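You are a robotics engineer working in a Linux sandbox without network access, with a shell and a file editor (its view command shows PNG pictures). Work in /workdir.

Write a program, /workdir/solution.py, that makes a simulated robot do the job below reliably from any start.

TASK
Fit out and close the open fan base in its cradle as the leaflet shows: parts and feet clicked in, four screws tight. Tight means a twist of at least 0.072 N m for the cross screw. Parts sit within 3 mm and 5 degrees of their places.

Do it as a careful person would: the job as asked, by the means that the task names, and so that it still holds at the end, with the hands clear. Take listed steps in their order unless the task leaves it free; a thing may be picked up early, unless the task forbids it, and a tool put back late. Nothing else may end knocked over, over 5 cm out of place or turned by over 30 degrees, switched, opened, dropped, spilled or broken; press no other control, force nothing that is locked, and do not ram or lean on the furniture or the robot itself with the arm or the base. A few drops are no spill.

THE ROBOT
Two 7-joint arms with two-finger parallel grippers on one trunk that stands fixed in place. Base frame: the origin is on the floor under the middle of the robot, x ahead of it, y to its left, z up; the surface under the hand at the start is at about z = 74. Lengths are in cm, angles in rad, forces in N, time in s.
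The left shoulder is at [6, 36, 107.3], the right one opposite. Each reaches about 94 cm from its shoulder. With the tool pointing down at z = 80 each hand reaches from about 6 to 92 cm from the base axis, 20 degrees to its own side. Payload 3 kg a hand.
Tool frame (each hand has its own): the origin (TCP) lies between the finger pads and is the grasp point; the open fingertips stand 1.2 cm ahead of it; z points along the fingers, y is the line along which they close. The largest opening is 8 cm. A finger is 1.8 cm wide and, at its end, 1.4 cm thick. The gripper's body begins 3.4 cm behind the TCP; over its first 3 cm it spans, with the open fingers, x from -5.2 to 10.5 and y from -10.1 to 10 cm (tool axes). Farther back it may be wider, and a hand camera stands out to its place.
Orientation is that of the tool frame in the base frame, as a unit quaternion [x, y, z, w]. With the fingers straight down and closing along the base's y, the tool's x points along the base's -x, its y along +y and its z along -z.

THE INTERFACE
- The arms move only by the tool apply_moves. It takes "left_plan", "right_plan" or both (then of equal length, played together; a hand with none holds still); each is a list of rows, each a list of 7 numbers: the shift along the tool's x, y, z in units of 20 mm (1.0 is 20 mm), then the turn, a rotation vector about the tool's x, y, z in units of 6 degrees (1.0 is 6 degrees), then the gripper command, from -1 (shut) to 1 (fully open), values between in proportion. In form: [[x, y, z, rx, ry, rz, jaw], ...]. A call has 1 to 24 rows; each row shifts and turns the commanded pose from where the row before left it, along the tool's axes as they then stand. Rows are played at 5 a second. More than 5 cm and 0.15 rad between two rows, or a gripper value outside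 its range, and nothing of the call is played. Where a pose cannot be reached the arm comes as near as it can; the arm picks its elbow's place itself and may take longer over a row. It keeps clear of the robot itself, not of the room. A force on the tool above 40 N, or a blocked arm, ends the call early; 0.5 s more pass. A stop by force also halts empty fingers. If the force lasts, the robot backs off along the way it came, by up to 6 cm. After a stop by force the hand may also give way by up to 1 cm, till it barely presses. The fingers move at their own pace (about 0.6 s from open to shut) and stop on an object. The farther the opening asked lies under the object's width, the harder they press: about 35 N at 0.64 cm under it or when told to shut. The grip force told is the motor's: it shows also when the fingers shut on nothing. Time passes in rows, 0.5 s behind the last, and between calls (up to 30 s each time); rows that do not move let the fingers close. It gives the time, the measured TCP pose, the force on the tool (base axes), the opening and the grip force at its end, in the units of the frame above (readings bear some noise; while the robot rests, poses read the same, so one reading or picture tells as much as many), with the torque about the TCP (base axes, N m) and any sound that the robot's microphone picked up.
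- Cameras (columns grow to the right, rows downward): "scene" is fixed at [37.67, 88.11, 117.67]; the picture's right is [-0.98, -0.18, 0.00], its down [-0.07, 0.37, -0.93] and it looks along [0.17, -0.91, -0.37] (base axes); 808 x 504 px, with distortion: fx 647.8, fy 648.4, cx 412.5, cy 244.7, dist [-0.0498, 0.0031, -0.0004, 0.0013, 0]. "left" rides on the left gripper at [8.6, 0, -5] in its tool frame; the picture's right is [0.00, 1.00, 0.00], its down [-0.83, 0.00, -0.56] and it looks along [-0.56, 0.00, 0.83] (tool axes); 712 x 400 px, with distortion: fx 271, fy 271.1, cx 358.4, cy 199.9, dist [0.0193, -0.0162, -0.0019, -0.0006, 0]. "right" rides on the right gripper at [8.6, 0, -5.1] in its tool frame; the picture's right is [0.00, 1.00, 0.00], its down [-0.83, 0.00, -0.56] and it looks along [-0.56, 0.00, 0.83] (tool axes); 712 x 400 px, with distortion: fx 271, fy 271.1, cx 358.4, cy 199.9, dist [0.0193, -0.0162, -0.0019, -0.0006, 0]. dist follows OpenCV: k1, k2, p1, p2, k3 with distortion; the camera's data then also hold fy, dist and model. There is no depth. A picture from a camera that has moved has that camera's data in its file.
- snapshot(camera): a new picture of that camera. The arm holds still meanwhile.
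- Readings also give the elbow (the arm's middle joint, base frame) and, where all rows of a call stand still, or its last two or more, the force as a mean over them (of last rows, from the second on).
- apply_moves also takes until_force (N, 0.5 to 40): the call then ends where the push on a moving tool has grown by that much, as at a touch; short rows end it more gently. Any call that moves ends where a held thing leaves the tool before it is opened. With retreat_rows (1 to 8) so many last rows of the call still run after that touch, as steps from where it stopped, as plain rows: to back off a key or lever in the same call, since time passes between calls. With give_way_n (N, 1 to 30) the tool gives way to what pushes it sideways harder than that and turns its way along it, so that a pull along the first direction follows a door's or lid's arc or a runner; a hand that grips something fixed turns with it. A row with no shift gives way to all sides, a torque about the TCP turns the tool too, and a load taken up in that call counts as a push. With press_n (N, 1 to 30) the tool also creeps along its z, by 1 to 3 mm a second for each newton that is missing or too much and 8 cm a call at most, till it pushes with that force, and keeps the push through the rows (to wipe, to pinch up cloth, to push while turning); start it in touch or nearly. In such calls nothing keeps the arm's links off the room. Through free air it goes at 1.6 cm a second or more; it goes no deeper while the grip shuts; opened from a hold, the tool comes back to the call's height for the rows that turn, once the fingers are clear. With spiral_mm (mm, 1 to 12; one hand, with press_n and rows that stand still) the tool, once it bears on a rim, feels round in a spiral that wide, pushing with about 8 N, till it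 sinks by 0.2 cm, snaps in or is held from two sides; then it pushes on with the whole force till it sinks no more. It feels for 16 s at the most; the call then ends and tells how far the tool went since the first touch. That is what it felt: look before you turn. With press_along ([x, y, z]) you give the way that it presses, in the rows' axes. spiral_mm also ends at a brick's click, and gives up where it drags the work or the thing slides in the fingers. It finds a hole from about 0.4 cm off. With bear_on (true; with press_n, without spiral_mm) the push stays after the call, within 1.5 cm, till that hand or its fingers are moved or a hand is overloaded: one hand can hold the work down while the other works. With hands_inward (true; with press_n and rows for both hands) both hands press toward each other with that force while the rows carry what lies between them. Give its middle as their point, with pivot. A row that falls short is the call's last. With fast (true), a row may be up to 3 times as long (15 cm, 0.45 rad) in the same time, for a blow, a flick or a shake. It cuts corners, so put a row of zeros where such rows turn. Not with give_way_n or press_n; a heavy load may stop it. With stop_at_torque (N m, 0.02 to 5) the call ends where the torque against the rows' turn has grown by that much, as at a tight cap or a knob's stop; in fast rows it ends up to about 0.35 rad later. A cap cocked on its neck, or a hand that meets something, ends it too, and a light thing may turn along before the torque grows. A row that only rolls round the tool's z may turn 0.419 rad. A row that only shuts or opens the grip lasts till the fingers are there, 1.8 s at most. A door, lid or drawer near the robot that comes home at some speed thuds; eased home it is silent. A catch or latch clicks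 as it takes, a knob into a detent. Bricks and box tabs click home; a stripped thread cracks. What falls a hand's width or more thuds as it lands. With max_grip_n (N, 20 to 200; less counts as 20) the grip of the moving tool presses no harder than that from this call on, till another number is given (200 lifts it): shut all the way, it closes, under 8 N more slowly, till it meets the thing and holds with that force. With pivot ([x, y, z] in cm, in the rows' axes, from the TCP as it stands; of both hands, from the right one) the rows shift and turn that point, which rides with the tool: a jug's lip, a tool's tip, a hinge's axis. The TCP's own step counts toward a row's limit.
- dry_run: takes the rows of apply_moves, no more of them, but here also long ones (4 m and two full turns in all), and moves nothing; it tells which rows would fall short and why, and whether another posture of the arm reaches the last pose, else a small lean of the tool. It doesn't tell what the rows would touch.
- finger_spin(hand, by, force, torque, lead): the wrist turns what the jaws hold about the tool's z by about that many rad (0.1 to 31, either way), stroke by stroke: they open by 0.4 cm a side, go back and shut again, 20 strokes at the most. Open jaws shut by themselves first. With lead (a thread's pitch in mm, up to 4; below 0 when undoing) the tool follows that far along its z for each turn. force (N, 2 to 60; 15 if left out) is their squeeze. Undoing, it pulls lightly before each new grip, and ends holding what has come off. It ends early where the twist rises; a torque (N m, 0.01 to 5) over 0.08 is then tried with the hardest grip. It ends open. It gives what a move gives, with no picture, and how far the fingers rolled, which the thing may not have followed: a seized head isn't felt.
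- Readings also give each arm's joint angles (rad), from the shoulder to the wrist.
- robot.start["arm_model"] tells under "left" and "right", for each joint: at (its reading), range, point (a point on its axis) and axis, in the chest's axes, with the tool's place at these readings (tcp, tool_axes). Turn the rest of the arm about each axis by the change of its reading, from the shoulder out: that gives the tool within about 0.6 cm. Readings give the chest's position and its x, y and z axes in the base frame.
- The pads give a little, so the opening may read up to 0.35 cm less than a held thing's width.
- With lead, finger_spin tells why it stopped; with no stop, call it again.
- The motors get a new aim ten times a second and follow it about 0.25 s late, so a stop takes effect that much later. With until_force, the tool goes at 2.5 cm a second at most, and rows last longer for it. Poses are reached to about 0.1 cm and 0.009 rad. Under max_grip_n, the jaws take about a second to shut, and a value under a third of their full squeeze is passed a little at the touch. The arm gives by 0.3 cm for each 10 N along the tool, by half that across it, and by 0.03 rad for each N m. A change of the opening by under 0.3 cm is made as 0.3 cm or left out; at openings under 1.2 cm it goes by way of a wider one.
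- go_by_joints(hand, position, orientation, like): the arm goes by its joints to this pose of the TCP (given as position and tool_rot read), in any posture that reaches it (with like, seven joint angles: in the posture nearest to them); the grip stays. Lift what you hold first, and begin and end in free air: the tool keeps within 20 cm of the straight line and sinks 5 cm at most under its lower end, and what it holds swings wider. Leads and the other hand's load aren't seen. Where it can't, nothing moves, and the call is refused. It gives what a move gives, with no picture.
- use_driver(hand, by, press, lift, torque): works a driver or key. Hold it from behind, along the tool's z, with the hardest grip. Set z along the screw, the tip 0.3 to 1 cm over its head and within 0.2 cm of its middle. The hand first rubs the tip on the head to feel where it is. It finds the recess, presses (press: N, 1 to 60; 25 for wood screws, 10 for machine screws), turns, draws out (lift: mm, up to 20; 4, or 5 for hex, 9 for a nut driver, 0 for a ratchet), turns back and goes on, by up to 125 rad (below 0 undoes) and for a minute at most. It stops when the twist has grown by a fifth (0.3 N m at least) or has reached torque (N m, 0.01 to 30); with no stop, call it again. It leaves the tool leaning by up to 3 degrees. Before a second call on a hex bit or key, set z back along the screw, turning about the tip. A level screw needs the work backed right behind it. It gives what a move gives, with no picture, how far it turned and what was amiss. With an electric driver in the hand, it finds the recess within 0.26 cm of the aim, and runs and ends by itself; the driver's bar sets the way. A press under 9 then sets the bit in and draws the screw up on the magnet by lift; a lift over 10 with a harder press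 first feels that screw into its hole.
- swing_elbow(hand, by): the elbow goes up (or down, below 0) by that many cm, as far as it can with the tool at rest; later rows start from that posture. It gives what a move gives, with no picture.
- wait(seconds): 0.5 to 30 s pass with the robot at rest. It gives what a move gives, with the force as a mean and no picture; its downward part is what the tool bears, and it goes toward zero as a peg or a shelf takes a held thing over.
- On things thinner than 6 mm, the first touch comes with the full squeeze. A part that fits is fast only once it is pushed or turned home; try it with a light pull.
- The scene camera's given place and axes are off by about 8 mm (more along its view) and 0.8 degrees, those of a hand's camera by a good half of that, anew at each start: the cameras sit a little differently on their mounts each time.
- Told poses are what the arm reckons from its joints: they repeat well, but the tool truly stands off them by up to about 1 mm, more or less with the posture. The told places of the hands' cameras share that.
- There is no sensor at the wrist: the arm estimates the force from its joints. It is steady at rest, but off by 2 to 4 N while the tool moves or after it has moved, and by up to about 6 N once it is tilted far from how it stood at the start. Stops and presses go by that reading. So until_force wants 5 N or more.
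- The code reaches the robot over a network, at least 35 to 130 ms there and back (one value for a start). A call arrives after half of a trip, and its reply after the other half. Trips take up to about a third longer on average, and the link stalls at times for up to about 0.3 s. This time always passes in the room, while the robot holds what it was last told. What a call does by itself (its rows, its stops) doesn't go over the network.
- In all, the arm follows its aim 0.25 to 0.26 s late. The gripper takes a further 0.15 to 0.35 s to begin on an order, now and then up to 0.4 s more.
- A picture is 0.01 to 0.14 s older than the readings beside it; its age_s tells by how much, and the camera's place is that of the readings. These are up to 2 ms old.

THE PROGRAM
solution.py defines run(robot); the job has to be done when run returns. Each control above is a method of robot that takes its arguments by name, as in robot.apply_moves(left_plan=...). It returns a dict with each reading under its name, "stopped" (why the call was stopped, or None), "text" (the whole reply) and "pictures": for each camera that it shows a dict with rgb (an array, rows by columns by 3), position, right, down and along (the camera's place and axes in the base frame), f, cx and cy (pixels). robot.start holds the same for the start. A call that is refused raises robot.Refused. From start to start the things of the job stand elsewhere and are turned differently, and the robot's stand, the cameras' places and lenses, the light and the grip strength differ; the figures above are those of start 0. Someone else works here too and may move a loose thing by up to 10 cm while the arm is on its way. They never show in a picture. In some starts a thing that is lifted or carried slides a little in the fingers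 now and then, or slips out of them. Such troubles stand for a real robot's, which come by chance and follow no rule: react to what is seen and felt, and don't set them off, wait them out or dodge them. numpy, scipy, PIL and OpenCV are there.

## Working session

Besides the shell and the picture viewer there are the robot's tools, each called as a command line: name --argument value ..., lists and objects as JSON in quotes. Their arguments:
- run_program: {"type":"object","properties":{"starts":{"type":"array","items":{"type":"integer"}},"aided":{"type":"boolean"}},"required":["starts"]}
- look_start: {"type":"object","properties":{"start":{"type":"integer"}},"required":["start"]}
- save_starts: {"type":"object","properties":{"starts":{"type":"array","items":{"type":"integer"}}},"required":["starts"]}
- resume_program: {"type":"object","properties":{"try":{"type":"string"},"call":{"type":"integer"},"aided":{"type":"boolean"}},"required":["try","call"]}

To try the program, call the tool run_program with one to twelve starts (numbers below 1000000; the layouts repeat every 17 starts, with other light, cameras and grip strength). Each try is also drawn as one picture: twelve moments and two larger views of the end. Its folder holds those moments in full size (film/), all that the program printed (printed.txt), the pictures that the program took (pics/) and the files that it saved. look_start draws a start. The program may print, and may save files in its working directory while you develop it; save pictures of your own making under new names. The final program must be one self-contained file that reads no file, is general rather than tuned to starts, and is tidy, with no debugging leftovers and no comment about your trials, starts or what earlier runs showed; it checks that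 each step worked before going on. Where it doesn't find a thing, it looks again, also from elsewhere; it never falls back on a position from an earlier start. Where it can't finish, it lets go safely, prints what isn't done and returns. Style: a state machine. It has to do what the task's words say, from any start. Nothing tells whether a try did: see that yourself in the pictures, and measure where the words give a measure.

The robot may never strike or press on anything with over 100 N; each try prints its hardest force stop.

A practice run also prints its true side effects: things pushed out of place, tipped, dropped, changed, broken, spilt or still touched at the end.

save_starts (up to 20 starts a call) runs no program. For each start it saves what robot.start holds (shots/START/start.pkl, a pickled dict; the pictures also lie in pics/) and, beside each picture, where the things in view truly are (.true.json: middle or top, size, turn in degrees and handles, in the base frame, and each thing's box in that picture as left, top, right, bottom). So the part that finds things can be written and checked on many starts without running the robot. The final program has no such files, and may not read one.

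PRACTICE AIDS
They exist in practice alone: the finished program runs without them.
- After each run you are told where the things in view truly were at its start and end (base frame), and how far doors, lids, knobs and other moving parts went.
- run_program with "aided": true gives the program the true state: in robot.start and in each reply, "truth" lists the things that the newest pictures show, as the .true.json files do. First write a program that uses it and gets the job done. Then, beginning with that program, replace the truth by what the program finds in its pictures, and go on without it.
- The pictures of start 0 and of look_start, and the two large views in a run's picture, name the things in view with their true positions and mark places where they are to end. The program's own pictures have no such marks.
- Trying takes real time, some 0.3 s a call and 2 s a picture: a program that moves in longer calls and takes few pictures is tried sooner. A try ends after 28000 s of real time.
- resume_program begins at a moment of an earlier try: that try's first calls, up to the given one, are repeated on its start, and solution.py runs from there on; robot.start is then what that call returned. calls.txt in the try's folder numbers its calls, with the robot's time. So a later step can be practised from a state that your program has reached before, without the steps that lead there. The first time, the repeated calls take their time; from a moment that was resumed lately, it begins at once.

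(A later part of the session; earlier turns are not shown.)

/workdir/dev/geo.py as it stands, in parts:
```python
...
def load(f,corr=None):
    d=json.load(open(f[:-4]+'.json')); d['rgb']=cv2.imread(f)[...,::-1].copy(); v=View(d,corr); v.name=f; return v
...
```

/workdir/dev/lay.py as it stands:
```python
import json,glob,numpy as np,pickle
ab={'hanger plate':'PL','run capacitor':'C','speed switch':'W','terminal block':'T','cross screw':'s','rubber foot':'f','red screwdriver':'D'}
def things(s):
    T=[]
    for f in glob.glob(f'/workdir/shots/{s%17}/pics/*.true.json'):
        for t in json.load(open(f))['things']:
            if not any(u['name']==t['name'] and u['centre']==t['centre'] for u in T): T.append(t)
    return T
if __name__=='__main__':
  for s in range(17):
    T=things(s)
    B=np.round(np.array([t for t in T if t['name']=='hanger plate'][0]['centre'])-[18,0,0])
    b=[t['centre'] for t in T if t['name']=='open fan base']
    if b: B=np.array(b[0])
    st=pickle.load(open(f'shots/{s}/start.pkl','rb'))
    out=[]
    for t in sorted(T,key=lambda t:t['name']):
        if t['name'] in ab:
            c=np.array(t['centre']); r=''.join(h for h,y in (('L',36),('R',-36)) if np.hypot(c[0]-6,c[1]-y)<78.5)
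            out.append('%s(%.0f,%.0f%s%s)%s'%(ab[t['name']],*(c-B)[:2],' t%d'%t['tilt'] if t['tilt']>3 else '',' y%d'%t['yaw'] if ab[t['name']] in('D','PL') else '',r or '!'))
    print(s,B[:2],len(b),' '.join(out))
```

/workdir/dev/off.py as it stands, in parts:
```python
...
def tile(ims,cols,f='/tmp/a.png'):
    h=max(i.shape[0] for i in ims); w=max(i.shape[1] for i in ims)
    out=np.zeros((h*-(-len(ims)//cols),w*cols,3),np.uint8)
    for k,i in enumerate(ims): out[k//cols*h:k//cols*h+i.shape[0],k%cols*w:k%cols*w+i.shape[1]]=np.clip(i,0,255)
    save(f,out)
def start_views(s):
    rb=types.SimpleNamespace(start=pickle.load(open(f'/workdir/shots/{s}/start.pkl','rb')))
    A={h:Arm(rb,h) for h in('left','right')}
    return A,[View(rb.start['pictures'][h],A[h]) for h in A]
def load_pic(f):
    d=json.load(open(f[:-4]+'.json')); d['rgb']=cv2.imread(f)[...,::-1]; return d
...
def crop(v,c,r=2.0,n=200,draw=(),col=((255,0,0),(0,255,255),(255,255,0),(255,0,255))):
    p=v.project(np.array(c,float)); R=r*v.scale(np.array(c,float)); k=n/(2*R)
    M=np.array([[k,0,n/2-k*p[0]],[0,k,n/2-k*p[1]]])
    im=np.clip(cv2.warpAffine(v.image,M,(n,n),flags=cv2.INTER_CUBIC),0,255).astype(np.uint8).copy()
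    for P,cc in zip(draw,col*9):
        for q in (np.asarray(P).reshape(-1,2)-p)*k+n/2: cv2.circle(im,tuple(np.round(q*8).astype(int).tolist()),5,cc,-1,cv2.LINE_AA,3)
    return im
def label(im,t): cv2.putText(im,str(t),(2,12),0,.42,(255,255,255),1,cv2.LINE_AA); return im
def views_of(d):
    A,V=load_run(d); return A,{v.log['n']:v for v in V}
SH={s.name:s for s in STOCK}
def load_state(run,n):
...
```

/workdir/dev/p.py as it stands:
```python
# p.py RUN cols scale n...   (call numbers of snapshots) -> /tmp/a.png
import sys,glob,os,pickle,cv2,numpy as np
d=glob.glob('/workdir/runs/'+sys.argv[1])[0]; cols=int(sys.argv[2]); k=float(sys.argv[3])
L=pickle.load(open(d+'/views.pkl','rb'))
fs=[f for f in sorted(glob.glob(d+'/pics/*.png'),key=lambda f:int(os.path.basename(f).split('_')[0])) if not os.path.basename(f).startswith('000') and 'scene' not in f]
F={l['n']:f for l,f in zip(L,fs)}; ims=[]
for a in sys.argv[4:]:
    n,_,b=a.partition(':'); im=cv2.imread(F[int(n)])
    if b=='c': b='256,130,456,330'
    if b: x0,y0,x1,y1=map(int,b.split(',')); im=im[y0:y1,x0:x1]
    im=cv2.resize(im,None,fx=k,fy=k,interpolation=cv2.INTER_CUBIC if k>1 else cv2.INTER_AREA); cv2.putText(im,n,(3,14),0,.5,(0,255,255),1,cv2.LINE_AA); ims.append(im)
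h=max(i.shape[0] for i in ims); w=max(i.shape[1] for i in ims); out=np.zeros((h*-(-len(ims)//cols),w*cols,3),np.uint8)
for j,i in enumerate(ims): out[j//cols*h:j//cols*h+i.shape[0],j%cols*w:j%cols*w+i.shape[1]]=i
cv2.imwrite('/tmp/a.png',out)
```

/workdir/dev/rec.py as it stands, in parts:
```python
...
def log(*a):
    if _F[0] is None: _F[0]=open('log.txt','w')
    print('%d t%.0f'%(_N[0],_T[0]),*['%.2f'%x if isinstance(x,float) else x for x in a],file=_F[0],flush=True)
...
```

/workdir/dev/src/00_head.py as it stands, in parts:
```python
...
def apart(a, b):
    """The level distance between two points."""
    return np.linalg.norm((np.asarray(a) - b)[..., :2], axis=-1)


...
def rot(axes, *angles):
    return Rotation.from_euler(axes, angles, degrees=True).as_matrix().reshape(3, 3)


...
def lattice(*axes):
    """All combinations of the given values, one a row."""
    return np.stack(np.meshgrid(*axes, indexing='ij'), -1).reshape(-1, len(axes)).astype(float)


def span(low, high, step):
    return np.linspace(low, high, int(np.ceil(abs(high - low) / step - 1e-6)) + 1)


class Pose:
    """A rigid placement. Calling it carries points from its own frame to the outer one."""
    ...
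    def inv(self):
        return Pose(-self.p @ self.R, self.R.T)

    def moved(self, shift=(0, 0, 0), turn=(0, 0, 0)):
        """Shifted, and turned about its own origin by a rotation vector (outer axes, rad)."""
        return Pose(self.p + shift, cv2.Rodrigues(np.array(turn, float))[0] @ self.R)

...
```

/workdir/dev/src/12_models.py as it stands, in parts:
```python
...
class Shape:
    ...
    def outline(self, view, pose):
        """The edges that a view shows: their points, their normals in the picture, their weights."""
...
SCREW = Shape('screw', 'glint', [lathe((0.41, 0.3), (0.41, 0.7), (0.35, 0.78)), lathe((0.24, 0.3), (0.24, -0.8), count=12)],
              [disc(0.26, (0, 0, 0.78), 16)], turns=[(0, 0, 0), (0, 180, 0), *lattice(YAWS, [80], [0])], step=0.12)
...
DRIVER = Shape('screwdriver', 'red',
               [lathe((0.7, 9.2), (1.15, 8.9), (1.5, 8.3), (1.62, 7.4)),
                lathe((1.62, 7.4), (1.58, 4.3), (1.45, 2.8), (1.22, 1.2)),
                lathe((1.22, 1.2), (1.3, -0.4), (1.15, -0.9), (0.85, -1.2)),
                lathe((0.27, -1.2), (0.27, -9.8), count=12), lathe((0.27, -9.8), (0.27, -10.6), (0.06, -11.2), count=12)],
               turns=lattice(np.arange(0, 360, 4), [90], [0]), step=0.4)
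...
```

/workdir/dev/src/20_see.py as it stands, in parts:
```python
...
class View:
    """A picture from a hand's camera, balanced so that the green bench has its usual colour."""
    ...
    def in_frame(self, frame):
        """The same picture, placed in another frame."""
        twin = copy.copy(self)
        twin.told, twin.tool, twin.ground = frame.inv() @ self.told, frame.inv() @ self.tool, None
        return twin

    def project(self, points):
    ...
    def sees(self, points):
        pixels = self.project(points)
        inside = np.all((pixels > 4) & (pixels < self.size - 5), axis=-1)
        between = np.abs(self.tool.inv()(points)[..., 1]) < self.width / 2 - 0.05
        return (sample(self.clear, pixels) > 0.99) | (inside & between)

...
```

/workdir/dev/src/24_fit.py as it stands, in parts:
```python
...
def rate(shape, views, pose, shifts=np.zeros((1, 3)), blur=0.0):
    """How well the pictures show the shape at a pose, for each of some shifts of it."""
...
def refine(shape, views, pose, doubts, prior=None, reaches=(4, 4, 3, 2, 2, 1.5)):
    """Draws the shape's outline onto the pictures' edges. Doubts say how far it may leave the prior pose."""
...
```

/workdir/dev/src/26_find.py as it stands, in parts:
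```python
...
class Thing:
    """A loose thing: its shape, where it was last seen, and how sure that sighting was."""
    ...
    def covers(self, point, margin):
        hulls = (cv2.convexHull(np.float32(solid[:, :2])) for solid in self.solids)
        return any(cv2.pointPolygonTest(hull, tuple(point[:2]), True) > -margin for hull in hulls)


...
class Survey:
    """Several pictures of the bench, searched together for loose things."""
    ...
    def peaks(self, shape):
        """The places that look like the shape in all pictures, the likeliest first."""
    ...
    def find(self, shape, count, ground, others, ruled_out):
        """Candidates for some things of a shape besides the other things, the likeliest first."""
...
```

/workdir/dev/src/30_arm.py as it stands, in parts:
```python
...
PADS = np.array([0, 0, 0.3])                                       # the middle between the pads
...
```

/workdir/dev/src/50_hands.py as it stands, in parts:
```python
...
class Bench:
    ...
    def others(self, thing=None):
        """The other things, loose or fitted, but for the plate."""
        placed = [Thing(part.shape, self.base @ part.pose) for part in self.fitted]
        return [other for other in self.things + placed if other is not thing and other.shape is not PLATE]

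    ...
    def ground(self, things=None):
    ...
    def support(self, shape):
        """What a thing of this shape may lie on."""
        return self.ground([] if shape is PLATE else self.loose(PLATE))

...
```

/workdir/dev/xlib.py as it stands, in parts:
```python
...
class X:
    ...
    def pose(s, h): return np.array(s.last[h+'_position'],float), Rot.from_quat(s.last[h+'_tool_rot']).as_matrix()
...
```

View /tmp/a45.png

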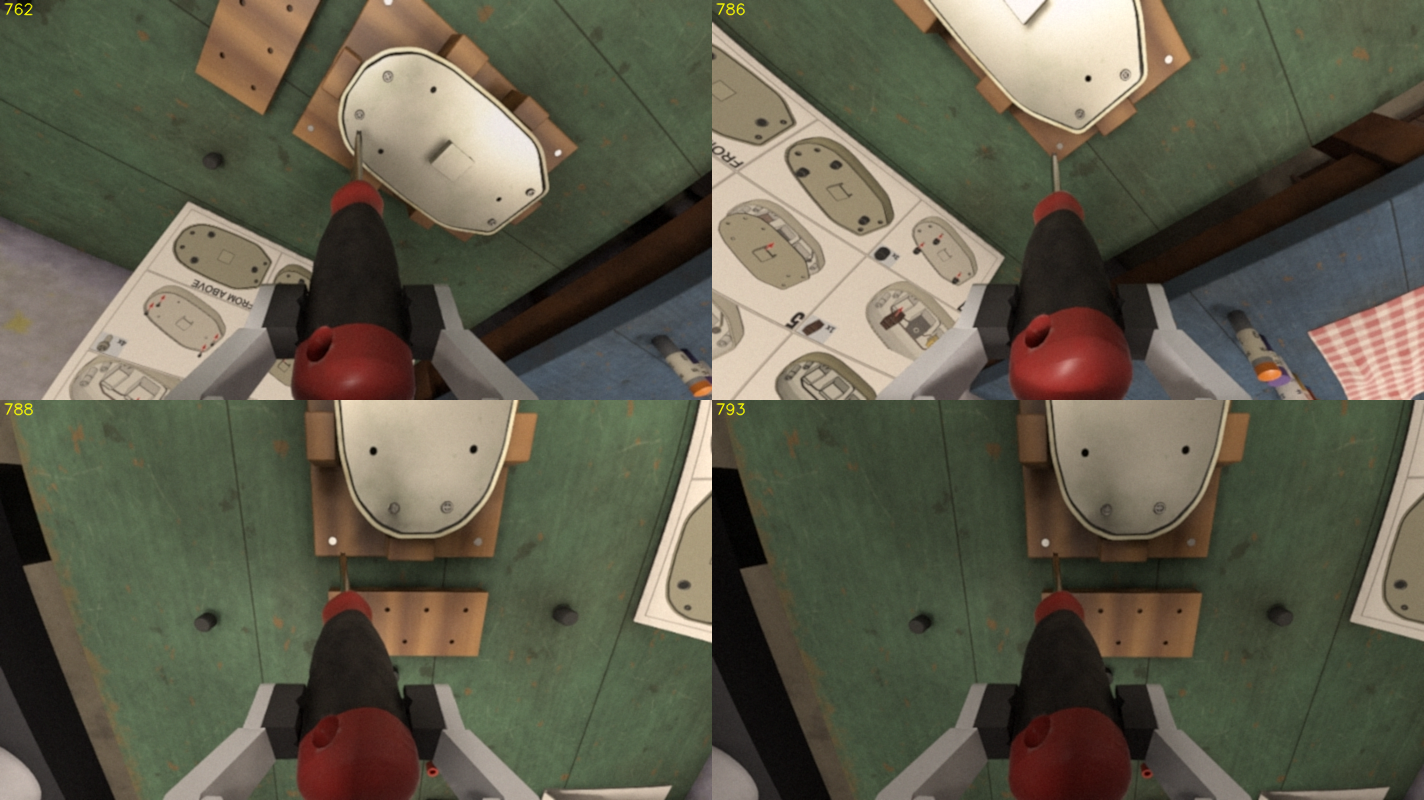

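View /tmp/a50.png

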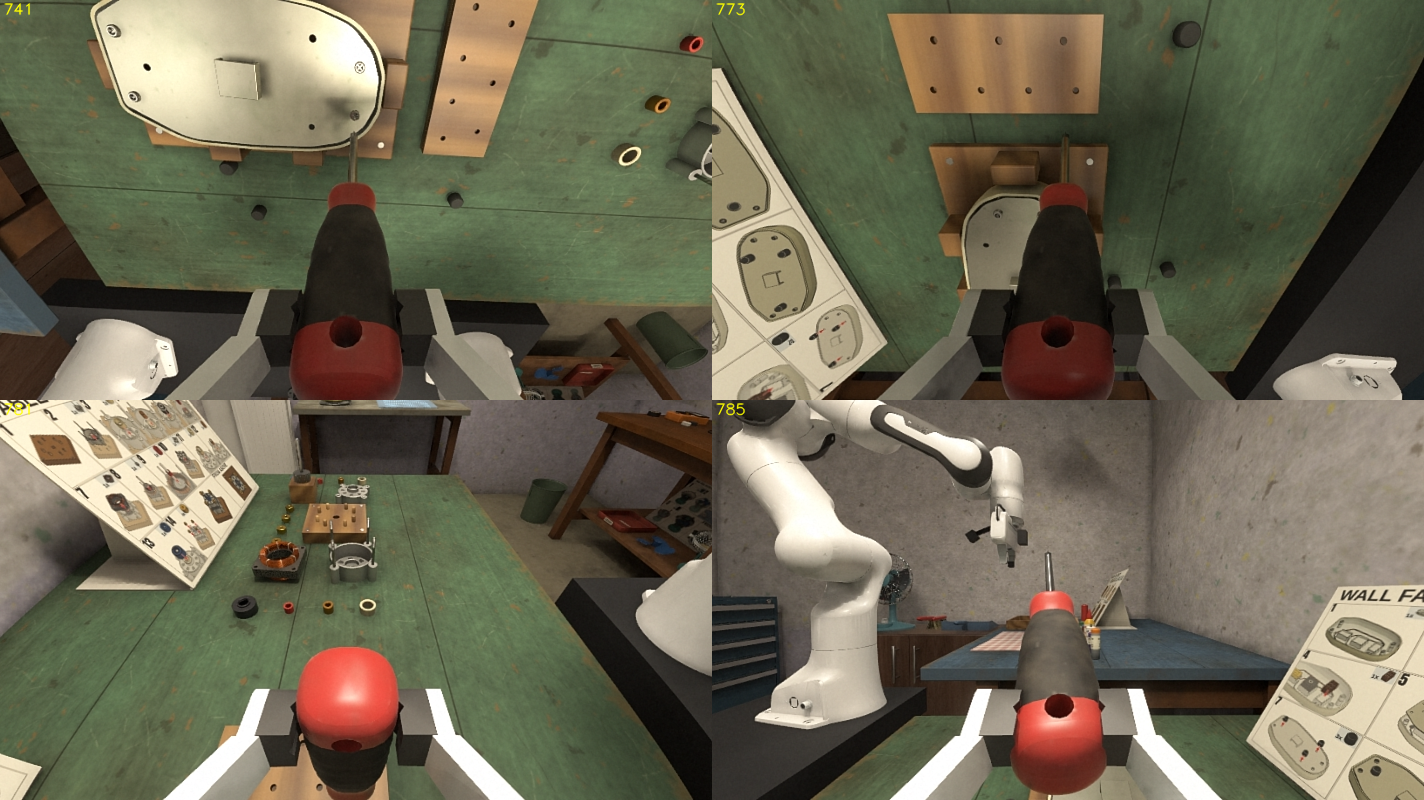

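```bash
cd /workdir; cat dev/off.py; python3 - <<'E'
import pickle
L=pickle.load(open('runs/031_start43/views.pkl','rb'))
print([(l['n'],l['side'][0],l['tag'][:2]) for l in L if l['n']<90 or 270<l['n']<302])
E
python3 dev/p.py 031_start43 3 0.66 15 29 272 274 276 85 87 89 300
```

```text
import glob,pickle,numpy as np,types,json,cv2,time,sys,os
for f in sorted(glob.glob('/workdir/dev/src/*.py')): exec(compile(open(f).read(),f,'exec'))
from lay import things
np.set_printoptions(precision=2,suppress=True,linewidth=200)
def save(f,img): cv2.imwrite(f,np.ascontiguousarray(np.clip(img,0,255).astype(np.uint8)[...,::-1]))
def tile(ims,cols,f='/tmp/a.png'):
    h=max(i.shape[0] for i in ims); w=max(i.shape[1] for i in ims)
    out=np.zeros((h*-(-len(ims)//cols),w*cols,3),np.uint8)
    for k,i in enumerate(ims): out[k//cols*h:k//cols*h+i.shape[0],k%cols*w:k%cols*w+i.shape[1]]=np.clip(i,0,255)
    save(f,out)
def start_views(s):
    rb=types.SimpleNamespace(start=pickle.load(open(f'/workdir/shots/{s}/start.pkl','rb')))
    A={h:Arm(rb,h) for h in('left','right')}
    return A,[View(rb.start['pictures'][h],A[h]) for h in A]
def load_pic(f):
    d=json.load(open(f[:-4]+'.json')); d['rgb']=cv2.imread(f)[...,::-1]; return d
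def load_run(d):
    """-> arms, views (each with .tag, .file)"""
    d=d if d.startswith('/') else glob.glob(f'/workdir/runs/{d}')[0]
    s=int(d.split('start')[-1])
    A,_=start_views(s%17)
    L=pickle.load(open(d+'/views.pkl','rb'))
    fs=[f for f in sorted(glob.glob(d+'/pics/*.png'),key=lambda f:int(os.path.basename(f).split('_')[0])) if not os.path.basename(f).startswith('000') and 'scene' not in f]
    V=[]
    for l,f in zip(L,fs):
        a=A[l['side']]; a.reply=l['reply']; a.skew=l.get('skew',a.skew); v=View(load_pic(f),a); v.tag=l['tag']; v.file=f; v.log=l
        assert np.linalg.norm(v.told.p-l['told'])<.2,(f,v.told.p,l['told'])
        a.mount=Pose().moved(l['mount'][:3],l['mount'][3:]); V.append(v)
    return A,V
DATA={int(d.split('start')[-1]):d for d in glob.glob('/workdir/runs/02[01]_start*')}
def load_cal(s):
    A,V=load_run(DATA[s]); cal=pickle.load(open('/workdir/dev/cal.pkl','rb'))
    for h,a in A.items(): a.mount=Pose().moved(cal[s,h][0][:3],cal[s,h][0][3:]); a.cradle=Pose(*cal[s,h][1:3]); a.base=Pose(*cal[s,h][3:5])
    return A,V
def crop(v,c,r=2.0,n=200,draw=(),col=((255,0,0),(0,255,255),(255,255,0),(255,0,255))):
    p=v.project(np.array(c,float)); R=r*v.scale(np.array(c,float)); k=n/(2*R)
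    M=np.array([[k,0,n/2-k*p[0]],[0,k,n/2-k*p[1]]])
    im=np.clip(cv2.warpAffine(v.image,M,(n,n),flags=cv2.INTER_CUBIC),0,255).astype(np.uint8).copy()
    for P,cc in zip(draw,col*9):
        for q in (np.asarray(P).reshape(-1,2)-p)*k+n/2: cv2.circle(im,tuple(np.round(q*8).astype(int).tolist()),5,cc,-1,cv2.LINE_AA,3)
    return im
def label(im,t): cv2.putText(im,str(t),(2,12),0,.42,(255,255,255),1,cv2.LINE_AA); return im
def views_of(d):
    A,V=load_run(d); return A,{v.log['n']:v for v in V}
SH={s.name:s for s in STOCK}
def load_state(run,n):
    s=int(run.split('start')[-1]); rb=types.SimpleNamespace(start=pickle.load(open(f'/workdir/shots/{s%17}/start.pkl','rb')))
    J=Job.__new__(Job); Bench.__init__(J,rb); memo={}
    class U(pickle.Unpickler):
        def persistent_load(s,i):
            if i[0]=='t':
                t=memo.setdefault(i[1],Thing.__new__(Thing)); t.__dict__.update(i[2]); return t
            return SH[i[1]] if i[0]=='s' else J.arms[i[1]=='right'] if i[0]=='a' else Pose(i[1],np.array(i[2])) if i[0]=='p' else (Pick if i[0]=='k' else Move)(*i[1])
    d,A=U(open(f'/workdir/runs/{run}/state{n}.pkl','rb')).load(); J.__dict__.update(d)
    for a,x in zip(J.arms,A): a.__dict__.update(x)
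    return J
[(1, 'l', ['find_cradle', 'attempt']), (2, 'r', ['find_cradle', 'attempt']), (6, 'r', ['tour', 'search']), (8, 'r', ['tour', 'search']), (10, 'r', ['tour', 'search']), (12, 'r', ['tour', 'search']), (14, 'r', ['tour', 'search']), (16, 'r', ['tour', 'search']), (21, 'l', ['tour', 'search']), (23, 'l', ['tour', 'search']), (25, 'l', ['tour', 'search']), (27, 'l', ['tour', 'search']), (29, 'l', ['tour', 'search']), (31, 'l', ['tour', 'search']), (36, 'r', ['look_closely', 'inspect']), (38, 'r', ['look_closely', 'inspect']), (40, 'r', ['look_closely', 'inspect']), (43, 'r', ['look_closely', 'inspect']), (45, 'r', ['look_closely', 'inspect']), (47, 'r', ['look_closely', 'inspect']), (49, 'r', ['look_closely', 'inspect']), (51, 'r', ['look_closely', 'inspect']), (53, 'r', ['look_closely', 'inspect']), (55, 'r', ['look_closely', 'inspect']), (57, 'r', ['look_closely', 'inspect']), (59, 'r', ['look_closely', 'inspect']), (61, 'r', ['look_closely', 'inspect']), (63, 'r', ['look_closely', 'inspect']), (65, 'r', ['look_closely', 'inspect']), (67, 'r', ['look_closely', 'inspect']), (69, 'r', ['look_closely', 'inspect']), (71, 'r', ['look_closely', 'inspect']), (73, 'r', ['look_closely', 'inspect']), (75, 'r', ['look_closely', 'inspect']), (77, 'r', ['look_closely', 'inspect']), (79, 'r', ['look_closely', 'inspect']), (81, 'r', ['look_closely', 'inspect']), (83, 'r', ['look_closely', 'inspect']), (85, 'r', ['look_closely', 'inspect']), (87, 'r', ['look_closely', 'inspect']), (89, 'r', ['look_closely', 'inspect']), (272, 'r', ['look_closely', 'inspect']), (274, 'r', ['look_closely', 'inspect']), (276, 'r', ['look_closely', 'inspect']), (278, 'r', ['look_down_at', 'look_at_ends']), (280, 'r', ['look_down_at', 'look_at_ends']), (282, 'r', ['take', 'fit_plate']), (291, 'r',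 ['sight', 'fit_plate']), (298, 'r', ['look_down_at', 'look_at_ends']), (300, 'r', ['look_down_at', 'look_at_ends'])]Traceback (most recent call last):
  File "/workdir/dev/p.py", line 8, in <module>
    n,_,b=a.partition(':'); im=cv2.imread(F[int(n)])
                                          ~^^^^^^^^
KeyError: 15
```

```bash
cd /workdir/dev; cat > /tmp/q.py <<'E'
import sys; sys.path.insert(0,'/workdir/dev')
from off import *
A,V=views_of('031_start43')
ims=[]
for n,v in V.items():
    if n<32 or n in(272,274,276):
        c=np.array([82.2,5.5,74.9])
        if v.sees(c[None])[0]: ims.append(label(crop(v,c,3,170),n))
for n in (79,81,83,85,87,89): ims.append(label(crop(V[n],[91.59,-22.83,76.75],3,170),n))
for n,v in V.items():
    c=np.array([64.8,3.9,80.1])
    if n>=298 and v.sees(c[None])[0] and len(ims)<32: ims.append(label(crop(v,c,3,170),n))
tile(ims,8)
E
python3 /tmp/q.py; grep locate ../runs/031_start43/log.txt | head -20
```

```text
40 t76   locate [36, 38, 40] 0.51
47 t93   locate [43, 45, 47] 0.70
53 t99   locate [49, 51, 53] 0.59
59 t106   locate [55, 57, 59] 0.29
59 t106   locate [55, 57, 59] 0.29
65 t114   locate [61, 63, 65] 0.27
65 t114   locate [61, 63, 65] 0.27
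71 t121   locate [67, 69, 71] 0.30
71 t121   locate [67, 69, 71] 0.30
77 t130   locate [73, 75, 77] 0.24
77 t130   locate [73, 75, 77] 0.24
83 t141   locate [79, 81, 83] 0.32
83 t141   locate [79, 81, 83] 0.28
89 t147   locate [85, 87, 89] 0.33
89 t147   locate [85, 87, 89] 0.30
95 t156   locate [91, 93, 95] 0.88
122 t194   locate [118, 120, 122] 0.74
152 t238   locate [148, 150, 152] 0.73
174 t280   locate [170, 172, 174] 0.78
201 t317   locate [197, 199, 201] 0.85
```

View /tmp/a.png

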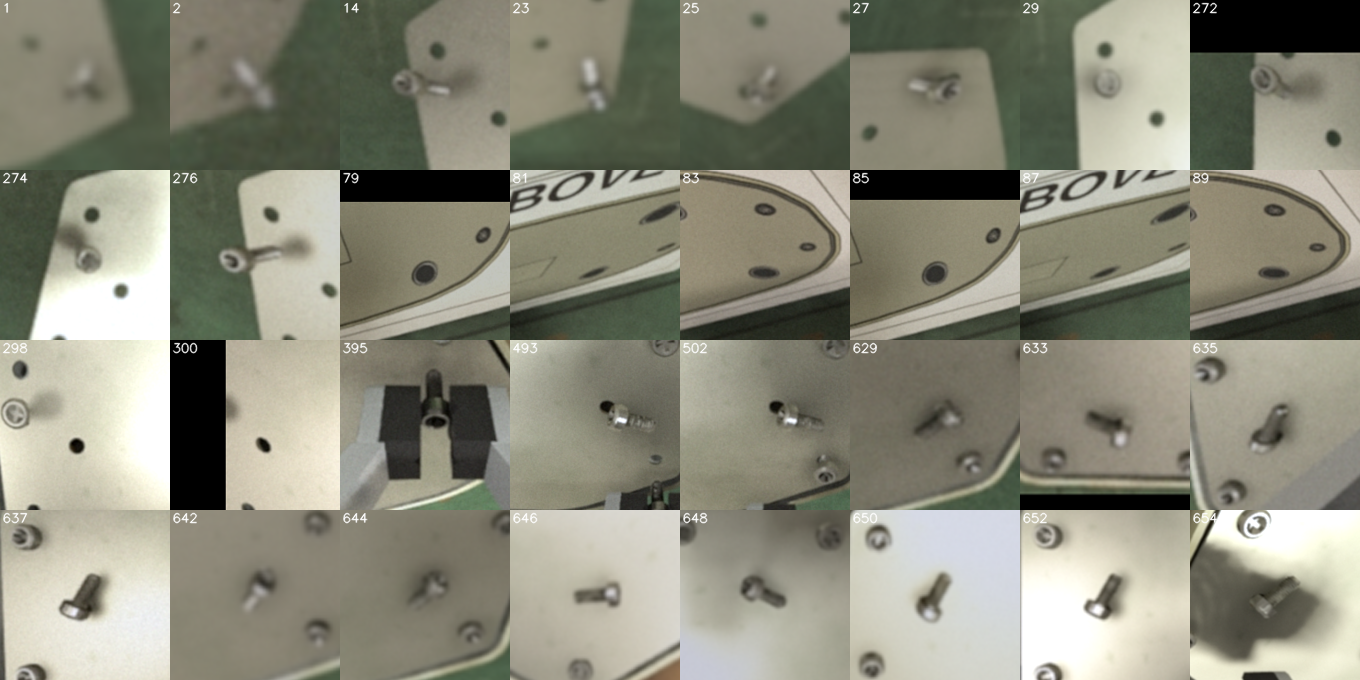

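```bash
cd /workdir/dev; cat par.sh; cat lay.py | head -30; ls ../runs | tr '\n' ' '; cat > t24.py <<'E'
# screw survey over all recorded first tours
import sys; sys.path.insert(0,'/workdir/dev')
from off import *
def first_tour(run):
    ns=sorted(int(os.path.basename(f)[5:-4]) for f in glob.glob(f'/workdir/runs/{run}/state*.pkl'))
    J=load_state(run,[n for n in ns if n>20][0])
    d=f'/workdir/runs/{run}'; L=pickle.load(open(d+'/views.pkl','rb'))
    fs=[f for f in sorted(glob.glob(d+'/pics/*.png'),key=lambda f:int(os.path.basename(f).split('_')[0])) if not os.path.basename(f).startswith('000') and 'scene' not in f]
    V=[]
    for l,f in list(zip(L,fs))[:14]:
        a=J.arms[l['side']=='right']; a.reply=l['reply']; v=View(load_pic(f),a); v.n=l['n']
        if l['tag'][0]=='tour': V.append(v)
    return J,[v.in_frame(v.arm.cradle@J.cradle.inv()) for v in V]
RUNS=sorted(os.path.basename(d) for d in glob.glob('/workdir/runs/0[23]*_start*') if int(os.path.basename(d)[:3])>=28 and glob.glob(d+'/state[3-9]*.pkl'))
if __name__=='__main__':
  for run in RUNS[int(sys.argv[1])::2]:
    J,V=first_tour(run); s=int(run.split('start')[-1])%17
    T=np.array([t[1] for t in things(s) if 'screw' in t[0] and 'driver' not in t[0]])
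    J.things=[t for t in J.things if t.shape is not SCREW]
    S=Survey(V,J.cradle,J.ground([]),None)
    P=[p for p in S.peaks(SCREW) if not any(t.covers(p,.3) for t in J.others())]
    F=S.find(SCREW,4,J.support(SCREW),J.others(),[])
    out=[]
    for t in T:
        r=[i for i,p in enumerate(P) if apart(p,t)<1]; f=[(i,x.score) for i,x in enumerate(F) if apart(x.pose.p,t)<.7]
        out.append('%s/%s'%(r[0] if r else '-', '%d:%.2f'%f[0] if f else 'MISS'))
    print(run,s,out,'false',[('%.2f'%x.score,J.cradle.inv()(x.pose.p)[:2].round().tolist(),int(x.pose.tilt)) for x in F if apart(T,x.pose.p).min()>.7][:3],flush=True)
E
python3 - <<'E'
import sys; sys.path.insert(0,'/workdir/dev')
from lay import things
print(things(9)[:3])
E
```

```text
#!/bin/bash
export OMP_NUM_THREADS=1; (python $1 0 1 2 3 4 5 7 8 > /tmp/o1 2>&1 &  python $1 9 10 11 12 13 14 15 16 > /tmp/o2 2>&1; wait); cat /tmp/o1 /tmp/o2
import json,glob,numpy as np,pickle
ab={'hanger plate':'PL','run capacitor':'C','speed switch':'W','terminal block':'T','cross screw':'s','rubber foot':'f','red screwdriver':'D'}
def things(s):
    T=[]
    for f in glob.glob(f'/workdir/shots/{s%17}/pics/*.true.json'):
        for t in json.load(open(f))['things']:
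            if not any(u['name']==t['name'] and u['centre']==t['centre'] for u in T): T.append(t)
    return T
if __name__=='__main__':
  for s in range(17):
    T=things(s)
    B=np.round(np.array([t for t in T if t['name']=='hanger plate'][0]['centre'])-[18,0,0])
    b=[t['centre'] for t in T if t['name']=='open fan base']
    if b: B=np.array(b[0])
    st=pickle.load(open(f'shots/{s}/start.pkl','rb'))
    out=[]
    for t in sorted(T,key=lambda t:t['name']):
        if t['name'] in ab:
            c=np.array(t['centre']); r=''.join(h for h,y in (('L',36),('R',-36)) if np.hypot(c[0]-6,c[1]-y)<78.5)
            out.append('%s(%.0f,%.0f%s%s)%s'%(ab[t['name']],*(c-B)[:2],' t%d'%t['tilt'] if t['tilt']>3 else '',' y%d'%t['yaw'] if ab[t['name']] in('D','PL') else '',r or '!'))
    print(s,B[:2],len(b),' '.join(out))
002_start0 003_start0 004_start0 005_start0 006_start0 007_start0 008_start0 009_start0 010_start0 011_start0 012_start0 013_start0 014_start0 015_start0 016_start0 017_start0 018_start0 019_start0 020_start1 020_start11 020_start3 020_start4 021_start0 021_start10 021_start12 021_start13 021_start14 021_start15 021_start16 021_start2 021_start5 021_start7 021_start8 021_start9 022_start0 022_start10 022_start13 022_start5 023_start10 023_start13 023_start14 023_start6 024_start10 025_start10 025_start13 025_start14 026_start13 026_start14 027_start14 028_start0 028_start1 028_start2 028_start3 028_start4 028_start6 028_start7 028_start8 029_start18 029_start20 029_start21 029_start26 029_start28 029_start32 030_start17 030_start22 030_start24 030_start27 030_start29 030_start30 030_start31 030_start33 031_start34 031_start38 031_start39 031_start43 031_start45 031_start50 [{'name': 'hanger plate', 'centre': [81.5, -4.7, 74.6], 'size': [22.4, 12.1, 1.3], 'yaw': -87.0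, 'tilt': 0, 'foot_top_z': [74.0, 75.3], 'box': [487, 138, 604, 244]}, {'name': 'run capacitor', 'centre': [45.4, -10.5, 74.9], 'size': [4.5, 2.0, 1.8], 'yaw': -88.0, 'tilt': 0, 'foot_top_z': [74.0, 75.8], 'box': [416, 353, 441, 377]}, {'name': 'speed switch', 'centre': [47.3, 19.4, 75.0], 'size': [3.4, 3.0, 2.1], 'yaw': 18.0, 'tilt': 0, 'foot_top_z': [74.0, 76.1], 'box': [299, 222, 324, 247]}]
```

```bash
cd /workdir/dev; sed -i "s/T=np.array(\[t\[1\] for t in things(s) if 'screw' in t\[0\] and 'driver' not in t\[0\]\])/T=np.array([t['centre'] for t in things(s) if t['name']=='cross screw'])/" t24.py; cat > two.sh <<'E'
#!/bin/bash
export OMP_NUM_THREADS=1; (python $1 0 $2 $3 > /tmp/o1 2>&1 &  python $1 1 $2 $3 > /tmp/o2 2>&1; wait); cat /tmp/o1 /tmp/o2
E
chmod +x two.sh; time ./two.sh t24.py | tr -d "'" 
```

```text
028_start1 1 [1/1:0.56, 0/0:0.64, 2/2:0.40, 5/3:0.37] false [(0.34, [-7.0, 13.0], 80), (0.30, [7.0, -12.0], 179), (0.30, [15.0, 12.0], 80)]
028_start3 3 [2/2:0.42, 0/0:0.62, 1/1:0.60, 3/3:0.38] false [(0.33, [-7.0, 13.0], 80), (0.30, [7.0, 13.0], 80), (0.29, [7.0, -13.0], 79)]
028_start7 7 [1/1:0.58, 2/2:0.44, 0/0:0.62, 3/3:0.42] false [(0.30, [7.0, -12.0], 179), (0.27, [16.0, 10.0], 80), (0.27, [26.0, -14.0], 80)]
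029_start18 1 [0/1:0.55, 1/0:0.63, 2/2:0.36, 5/3:0.34] false [(0.32, [7.0, -12.0], 179), (0.32, [-7.0, 13.0], 80), (0.31, [7.0, 13.0], 80)]
029_start21 4 [0/1:0.51, 1/0:0.56, 2/2:0.45, 3/3:0.36] false [(0.31, [16.0, 10.0], 80), (0.31, [-7.0, 13.0], 80), (0.29, [7.0, -13.0], 179)]
029_start28 11 [1/2:0.47, 0/1:0.60, 2/0:0.60, 3/3:0.44] false [(0.30, [7.0, -13.0], 79), (0.30, [-7.0, 13.0], 80), (0.29, [7.0, 13.0], 80)]
030_start17 0 [2/1:0.52, 3/4:0.41, 1/0:0.53, 0/2:0.48] false [(0.41, [27.0, -21.0], 79), (0.32, [7.0, -12.0], 179), (0.29, [-7.0, 13.0], 80)]
030_start24 7 [1/1:0.54, 2/3:0.45, 0/0:0.60, 3/2:0.48] false [(0.29, [-7.0, 13.0], 80), (0.28, [-7.0, -13.0], 80), (0.28, [7.0, -13.0], 79)]
030_start29 12 [0/3:0.54, 1/1:0.57, 3/2:0.54, 2/0:0.60] false [(0.29, [-7.0, 13.0], 80), (0.29, [7.0, -13.0], 179), (0.29, [7.0, 13.0], 80)]
030_start31 14 [0/0:0.60, 1/2:0.51, 3/3:0.42, 2/1:0.58] false [(0.32, [7.0, -13.0], 179), (0.31, [-7.0, 13.0], 80), (0.28, [7.0, 13.0], 80)]
031_start34 0 [1/2:0.47, 3/4:0.38, 2/0:0.53, 0/1:0.48] false [(0.40, [6.0, -3.0], 79), (0.29, [-7.0, 13.0], 80), (0.29, [26.0, 6.0], 80)]
031_start39 5 [3/2:0.51, 2/3:0.43, 0/1:0.57, 1/0:0.64] false [(0.32, [7.0, -12.0], 179), (0.30, [-7.0, 13.0], 80), (0.27, [26.0, -6.0], 80)]
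031_start45 11 [1/4:0.36, 3/0:0.55, 0/2:0.54, 6/3:0.40] false [(0.54, [6.0, -3.0], 0), (0.29, [7.0, -12.0], 179), (0.27, [-7.0, 13.0], 80)]
028_start2 2 [0/1:0.52, 1/0:0.56, 3/2:0.51, 4/3:0.49] false [(0.33, [7.0, -3.0], 79), (0.31, [-7.0, 13.0], 80), (0.29, [7.0, -13.0], 79)]
028_start6 6 [1/2:0.55, 0/3:0.53, 2/0:0.61, 3/1:0.57] false [(0.33, [-7.0, 13.0], 80), (0.31, [7.0, 13.0], 80), (0.29, [7.0, -13.0], 79)]
028_start8 8 [2/0:0.59, 4/3:0.38, 1/1:0.59, 0/2:0.56] false [(0.32, [-7.0, 13.0], 80), (0.31, [7.0, -13.0], 179), (0.28, [7.0, 13.0], 80)]
029_start20 3 [2/2:0.39, 0/0:0.61, 1/1:0.49, 11/3:0.35] false [(0.34, [-7.0, 13.0], 80), (0.29, [7.0, 13.0], 80), (0.28, [27.0, -16.0], 0)]
029_start26 9 [3/2:0.40, 0/0:0.57, 1/1:0.48, 13/3:0.36] false [(0.32, [-7.0, 13.0], 80), (0.31, [7.0, 13.0], 80), (0.27, [7.0, -13.0], 179)]
029_start32 15 [0/0:0.51, 3/2:0.47, 1/1:0.49, 4/3:0.39] false [(0.29, [-7.0, 13.0], 80), (0.28, [7.0, -13.0], 179), (0.28, [15.0, 19.0], 79)]
030_start22 5 [2/1:0.55, 3/3:0.43, 0/2:0.48, 1/0:0.62] false [(0.31, [-7.0, 13.0], 80), (0.29, [26.0, -6.0], 80), (0.29, [7.0, -13.0], 178)]
030_start27 10 [0/3:0.54, 1/0:0.65, 3/1:0.62, 2/2:0.55] false [(0.29, [-7.0, 13.0], 80), (0.29, [7.0, -13.0], 80), (0.29, [26.0, -20.0], 80)]
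030_start30 13 [1/0:0.51, 2/2:0.48, 3/3:0.46, 0/1:0.49] false [(0.33, [27.0, -8.0], 81), (0.33, [-7.0, 13.0], 80), (0.32, [26.0, 18.0], 79)]
030_start33 16 [4/3:0.42, 0/2:0.53, 1/0:0.58, 2/1:0.53] false [(0.30, [-7.0, 13.0], 80), (0.30, [26.0, -6.0], 80), (0.29, [7.0, 13.0], 80)]
031_start38 4 [1/1:0.56, 2/0:0.57, 0/2:0.46, 3/6:0.26] false [(0.32, [7.0, -13.0], 179), (0.32, [-7.0, 13.0], 80), (0.30, [7.0, 13.0], 80)]
031_start43 9 [6/2:0.36, 0/0:0.58, 1/1:0.41, 9/7:0.27] false [(0.33, [7.0, 13.0], 80), (0.33, [-7.0, 13.0], 80), (0.30, [7.0, -13.0], 79)]
031_start50 16 [5/3:0.49, 0/1:0.58, 1/0:0.65, 2/2:0.56] false [(0.34, [7.0, -2.0], 0), (0.31, [-7.0, 13.0], 80), (0.29, [7.0, -13.0], 179)]
real	1m45.338s
user	3m20.789s
sys	0m4.583s
```

```bash
cd /workdir/dev; cat >> off.py <<'E'
def some_views(run,keep):
    """views whose log entry passes keep(l), with the mounts of the run's end"""
    d=f'/workdir/runs/{run}'; A,_=start_views(int(run.split('start')[-1])%17); L=pickle.load(open(d+'/views.pkl','rb'))
    fs=[f for f in sorted(glob.glob(d+'/pics/*.png'),key=lambda f:int(os.path.basename(f).split('_')[0])) if not os.path.basename(f).startswith('000') and 'scene' not in f]
    V={}
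    for l in L: A[l['side']].mount=Pose().moved(l['mount'][:3],l['mount'][3:])
    for i,(l,f) in enumerate(zip(L,fs)):
        if keep(l) or i<2:
            a=A[l['side']]; a.reply=l['reply']; a.skew=l.get('skew',a.skew); v=View(load_pic(f),a); v.log=l; v.n=l['n']
            if keep(l): V[l['n']]=v
    return V
def load_of(v): n,p,R=v.log['load']; return Thing(SH[n],Pose(p,R))
def drawn(v,things,k=1):
    im=np.clip(v.image,0,255).astype(np.uint8).copy()
    for t,c in zip(things,((255,255,0),(0,255,255),(255,0,255))):
        for q in v.project(t.shape.outline(v,t.pose)[0]): cv2.circle(im,tuple(np.round(q*8).astype(int).tolist()),7,c,-1,cv2.LINE_AA,3)
    return im
E
cat > /tmp/q.py <<'E'
import sys; sys.path.insert(0,'/workdir/dev')
from off import *
ims=[]
for run,n in (('031_start50',781),('031_start45',786),('031_start45',788),('031_start45',762)):
    v=some_views(run,lambda l:l['n']==n)[n]; L=load_of(v); w=v.in_frame(v.tool)
    res=[]
    for pitch in range(-50,51,5):
      best=None
      for roll in (-5,0,5):
        p=Pose(PADS,rot('YX',pitch,roll))@Pose(-PADS)@L.pose
        sh=lattice(span(-.9,.9,.15),[0],span(-.9,.9,.15)); s=rate(DRIVER,[w],p,sh,2.)
        q=refine(DRIVER,[w],p.moved(sh[s.argmax()]),(.3,.1,.3,3,3,3))
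        sc=rate(DRIVER,[w],q)[0]
        if not best or sc>best[0]: best=sc,q
      sc,q=best; a=q.R[:,2]; res.append((sc,q)); 
      if sc>.33: print(n,pitch,'%.2f'%sc,'lean %.1f roll %.1f'%(np.degrees(np.arctan2(-a[0],-a[2])),np.degrees(a[1])),'pads at',q.inv()(PADS))
    res.sort(key=lambda r:-r[0])
    ims.append(drawn(w,[Thing(DRIVER,res[0][1]),L])[100:,220:500])
ims=[cv2.resize(i,None,fx=1.3,fy=1.3) for i in ims]
tile(ims,4)
E
python3 /tmp/q.py
```

```text
781 -45 0.43 lean -122.9 roll 0.2 pads at [0.05 0.4  7.48]
781 -40 0.50 lean -117.2 roll -0.8 pads at [0.03 0.04 7.12]
781 -35 0.54 lean -113.7 roll -0.4 pads at [0.03 0.41 7.31]
781 -30 0.55 lean -112.5 roll 0.9 pads at [0.04 0.23 7.14]
781 -25 0.57 lean -108.4 roll 0.2 pads at [0.04 0.47 7.27]
781 -20 0.75 lean -100.8 roll 0.5 pads at [0.07 0.22 6.77]
781 -15 0.72 lean -93.7 roll 1.1 pads at [0.1  0.4  6.78]
781 -10 0.45 lean -89.0 roll -0.0 pads at [0.1 0.  6.5]
781 -5 0.50 lean -83.1 roll 1.3 pads at [0.14 0.51 5.7 ]
781 0 0.72 lean -81.0 roll 0.8 pads at [0.11 0.55 6.82]
781 5 0.51 lean -74.7 roll 0.3 pads at [-0.    0.62  6.86]
781 10 0.60 lean -72.0 roll -0.1 pads at [0.07 0.84 7.08]
781 15 0.77 lean -64.0 roll -0.1 pads at [0.08 0.9  7.16]
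781 20 0.46 lean -60.3 roll 0.6 pads at [0.13 1.24 6.24]
781 25 0.34 lean -54.6 roll 0.1 pads at [0.05 1.27 6.77]
781 30 0.51 lean -49.5 roll 1.9 pads at [0.28 1.12 6.74]
781 40 0.65 lean -39.5 roll 0.3 pads at [0.08 0.97 6.99]
781 45 0.55 lean -34.0 roll 0.9 pads at [0.06 1.01 7.12]
781 50 0.53 lean -29.8 roll -0.2 pads at [0.09 1.04 7.21]
786 -50 0.33 lean -51.6 roll 0.4 pads at [-0.03 -0.42  6.55]
786 -45 0.47 lean -48.2 roll 4.5 pads at [-0.27 -1.    6.6 ]
786 -15 0.36 lean -17.6 roll 4.4 pads at [0.33 0.93 6.01]
786 -10 0.42 lean -10.0 roll 4.6 pads at [ 0.1  -0.05  6.98]
786 -5 0.74 lean -8.1 roll 4.9 pads at [0.09 0.19 6.28]
786 0 0.54 lean -4.1 roll 4.7 pads at [0.02 0.01 5.84]
786 5 0.42 lean -0.7 roll 5.1 pads at [-0.05 -0.13  5.56]
786 15 0.37 lean 8.3 roll 5.2 pads at [-0.12 -0.31  5.26]
788 -50 0.57 lean -65.4 roll 0.0 pads at [-0.15 -1.08  6.76]
788 -45 0.74 lean -63.0 roll 0.4 pads at [-0.12 -1.2   6.52]
788 -40 0.66 lean -52.6 roll 4.6 pads at [-0.17 -1.    5.89]
788 -35 0.58 lean -53.2 roll 5.7 pads at [-0.15 -1.1   5.83]
788 -30 0.53 lean -45.9 roll 5.0 pads at [-0.13 -0.82  5.78]
788 -5 0.38 lean -19.6 roll -1.0 pads at [ 0.04 -0.37  6.28]
788 0 0.45 lean -16.2 roll 1.0 pads at [0.16 0.03 6.  ]
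788 5 0.49 lean -8.3 roll 4.8 pads at [0.16 0.42 5.7 ]
788 10 0.54 lean -5.6 roll 5.0 pads at [0.15 0.28 5.53]
788 15 0.50 lean -0.8 roll 5.0 pads at [0.07 0.13 5.31]
788 20 0.44 lean 3.8 roll 4.9 pads at [0.04 0.08 5.1 ]
788 25 0.44 lean 4.1 roll 4.9 pads at [0.03 0.06 5.11]
788 35 0.36 lean 16.7 roll 0.1 pads at [0.2  0.39 5.35]
788 40 0.38 lean 22.5 roll 0.1 pads at [0.19 0.39 5.19]
788 45 0.34 lean 24.6 roll -0.5 pads at [0.07 0.16 5.3 ]
762 -5 0.39 lean -5.8 roll -0.6 pads at [0.06 0.31 6.96]
762 0 0.52 lean -2.6 roll -0.1 pads at [0.07 0.19 6.3 ]
762 5 0.57 lean -0.4 roll 0.0 pads at [0.09 0.19 5.9 ]
762 10 0.48 lean 3.9 roll -0.0 pads at [0.05 0.05 5.53]
762 15 0.43 lean 10.8 roll 5.1 pads at [ 0.1  -0.23  6.83]
762 20 0.36 lean 17.0 roll 0.2 pads at [ 0.01 -0.19  5.11]
```

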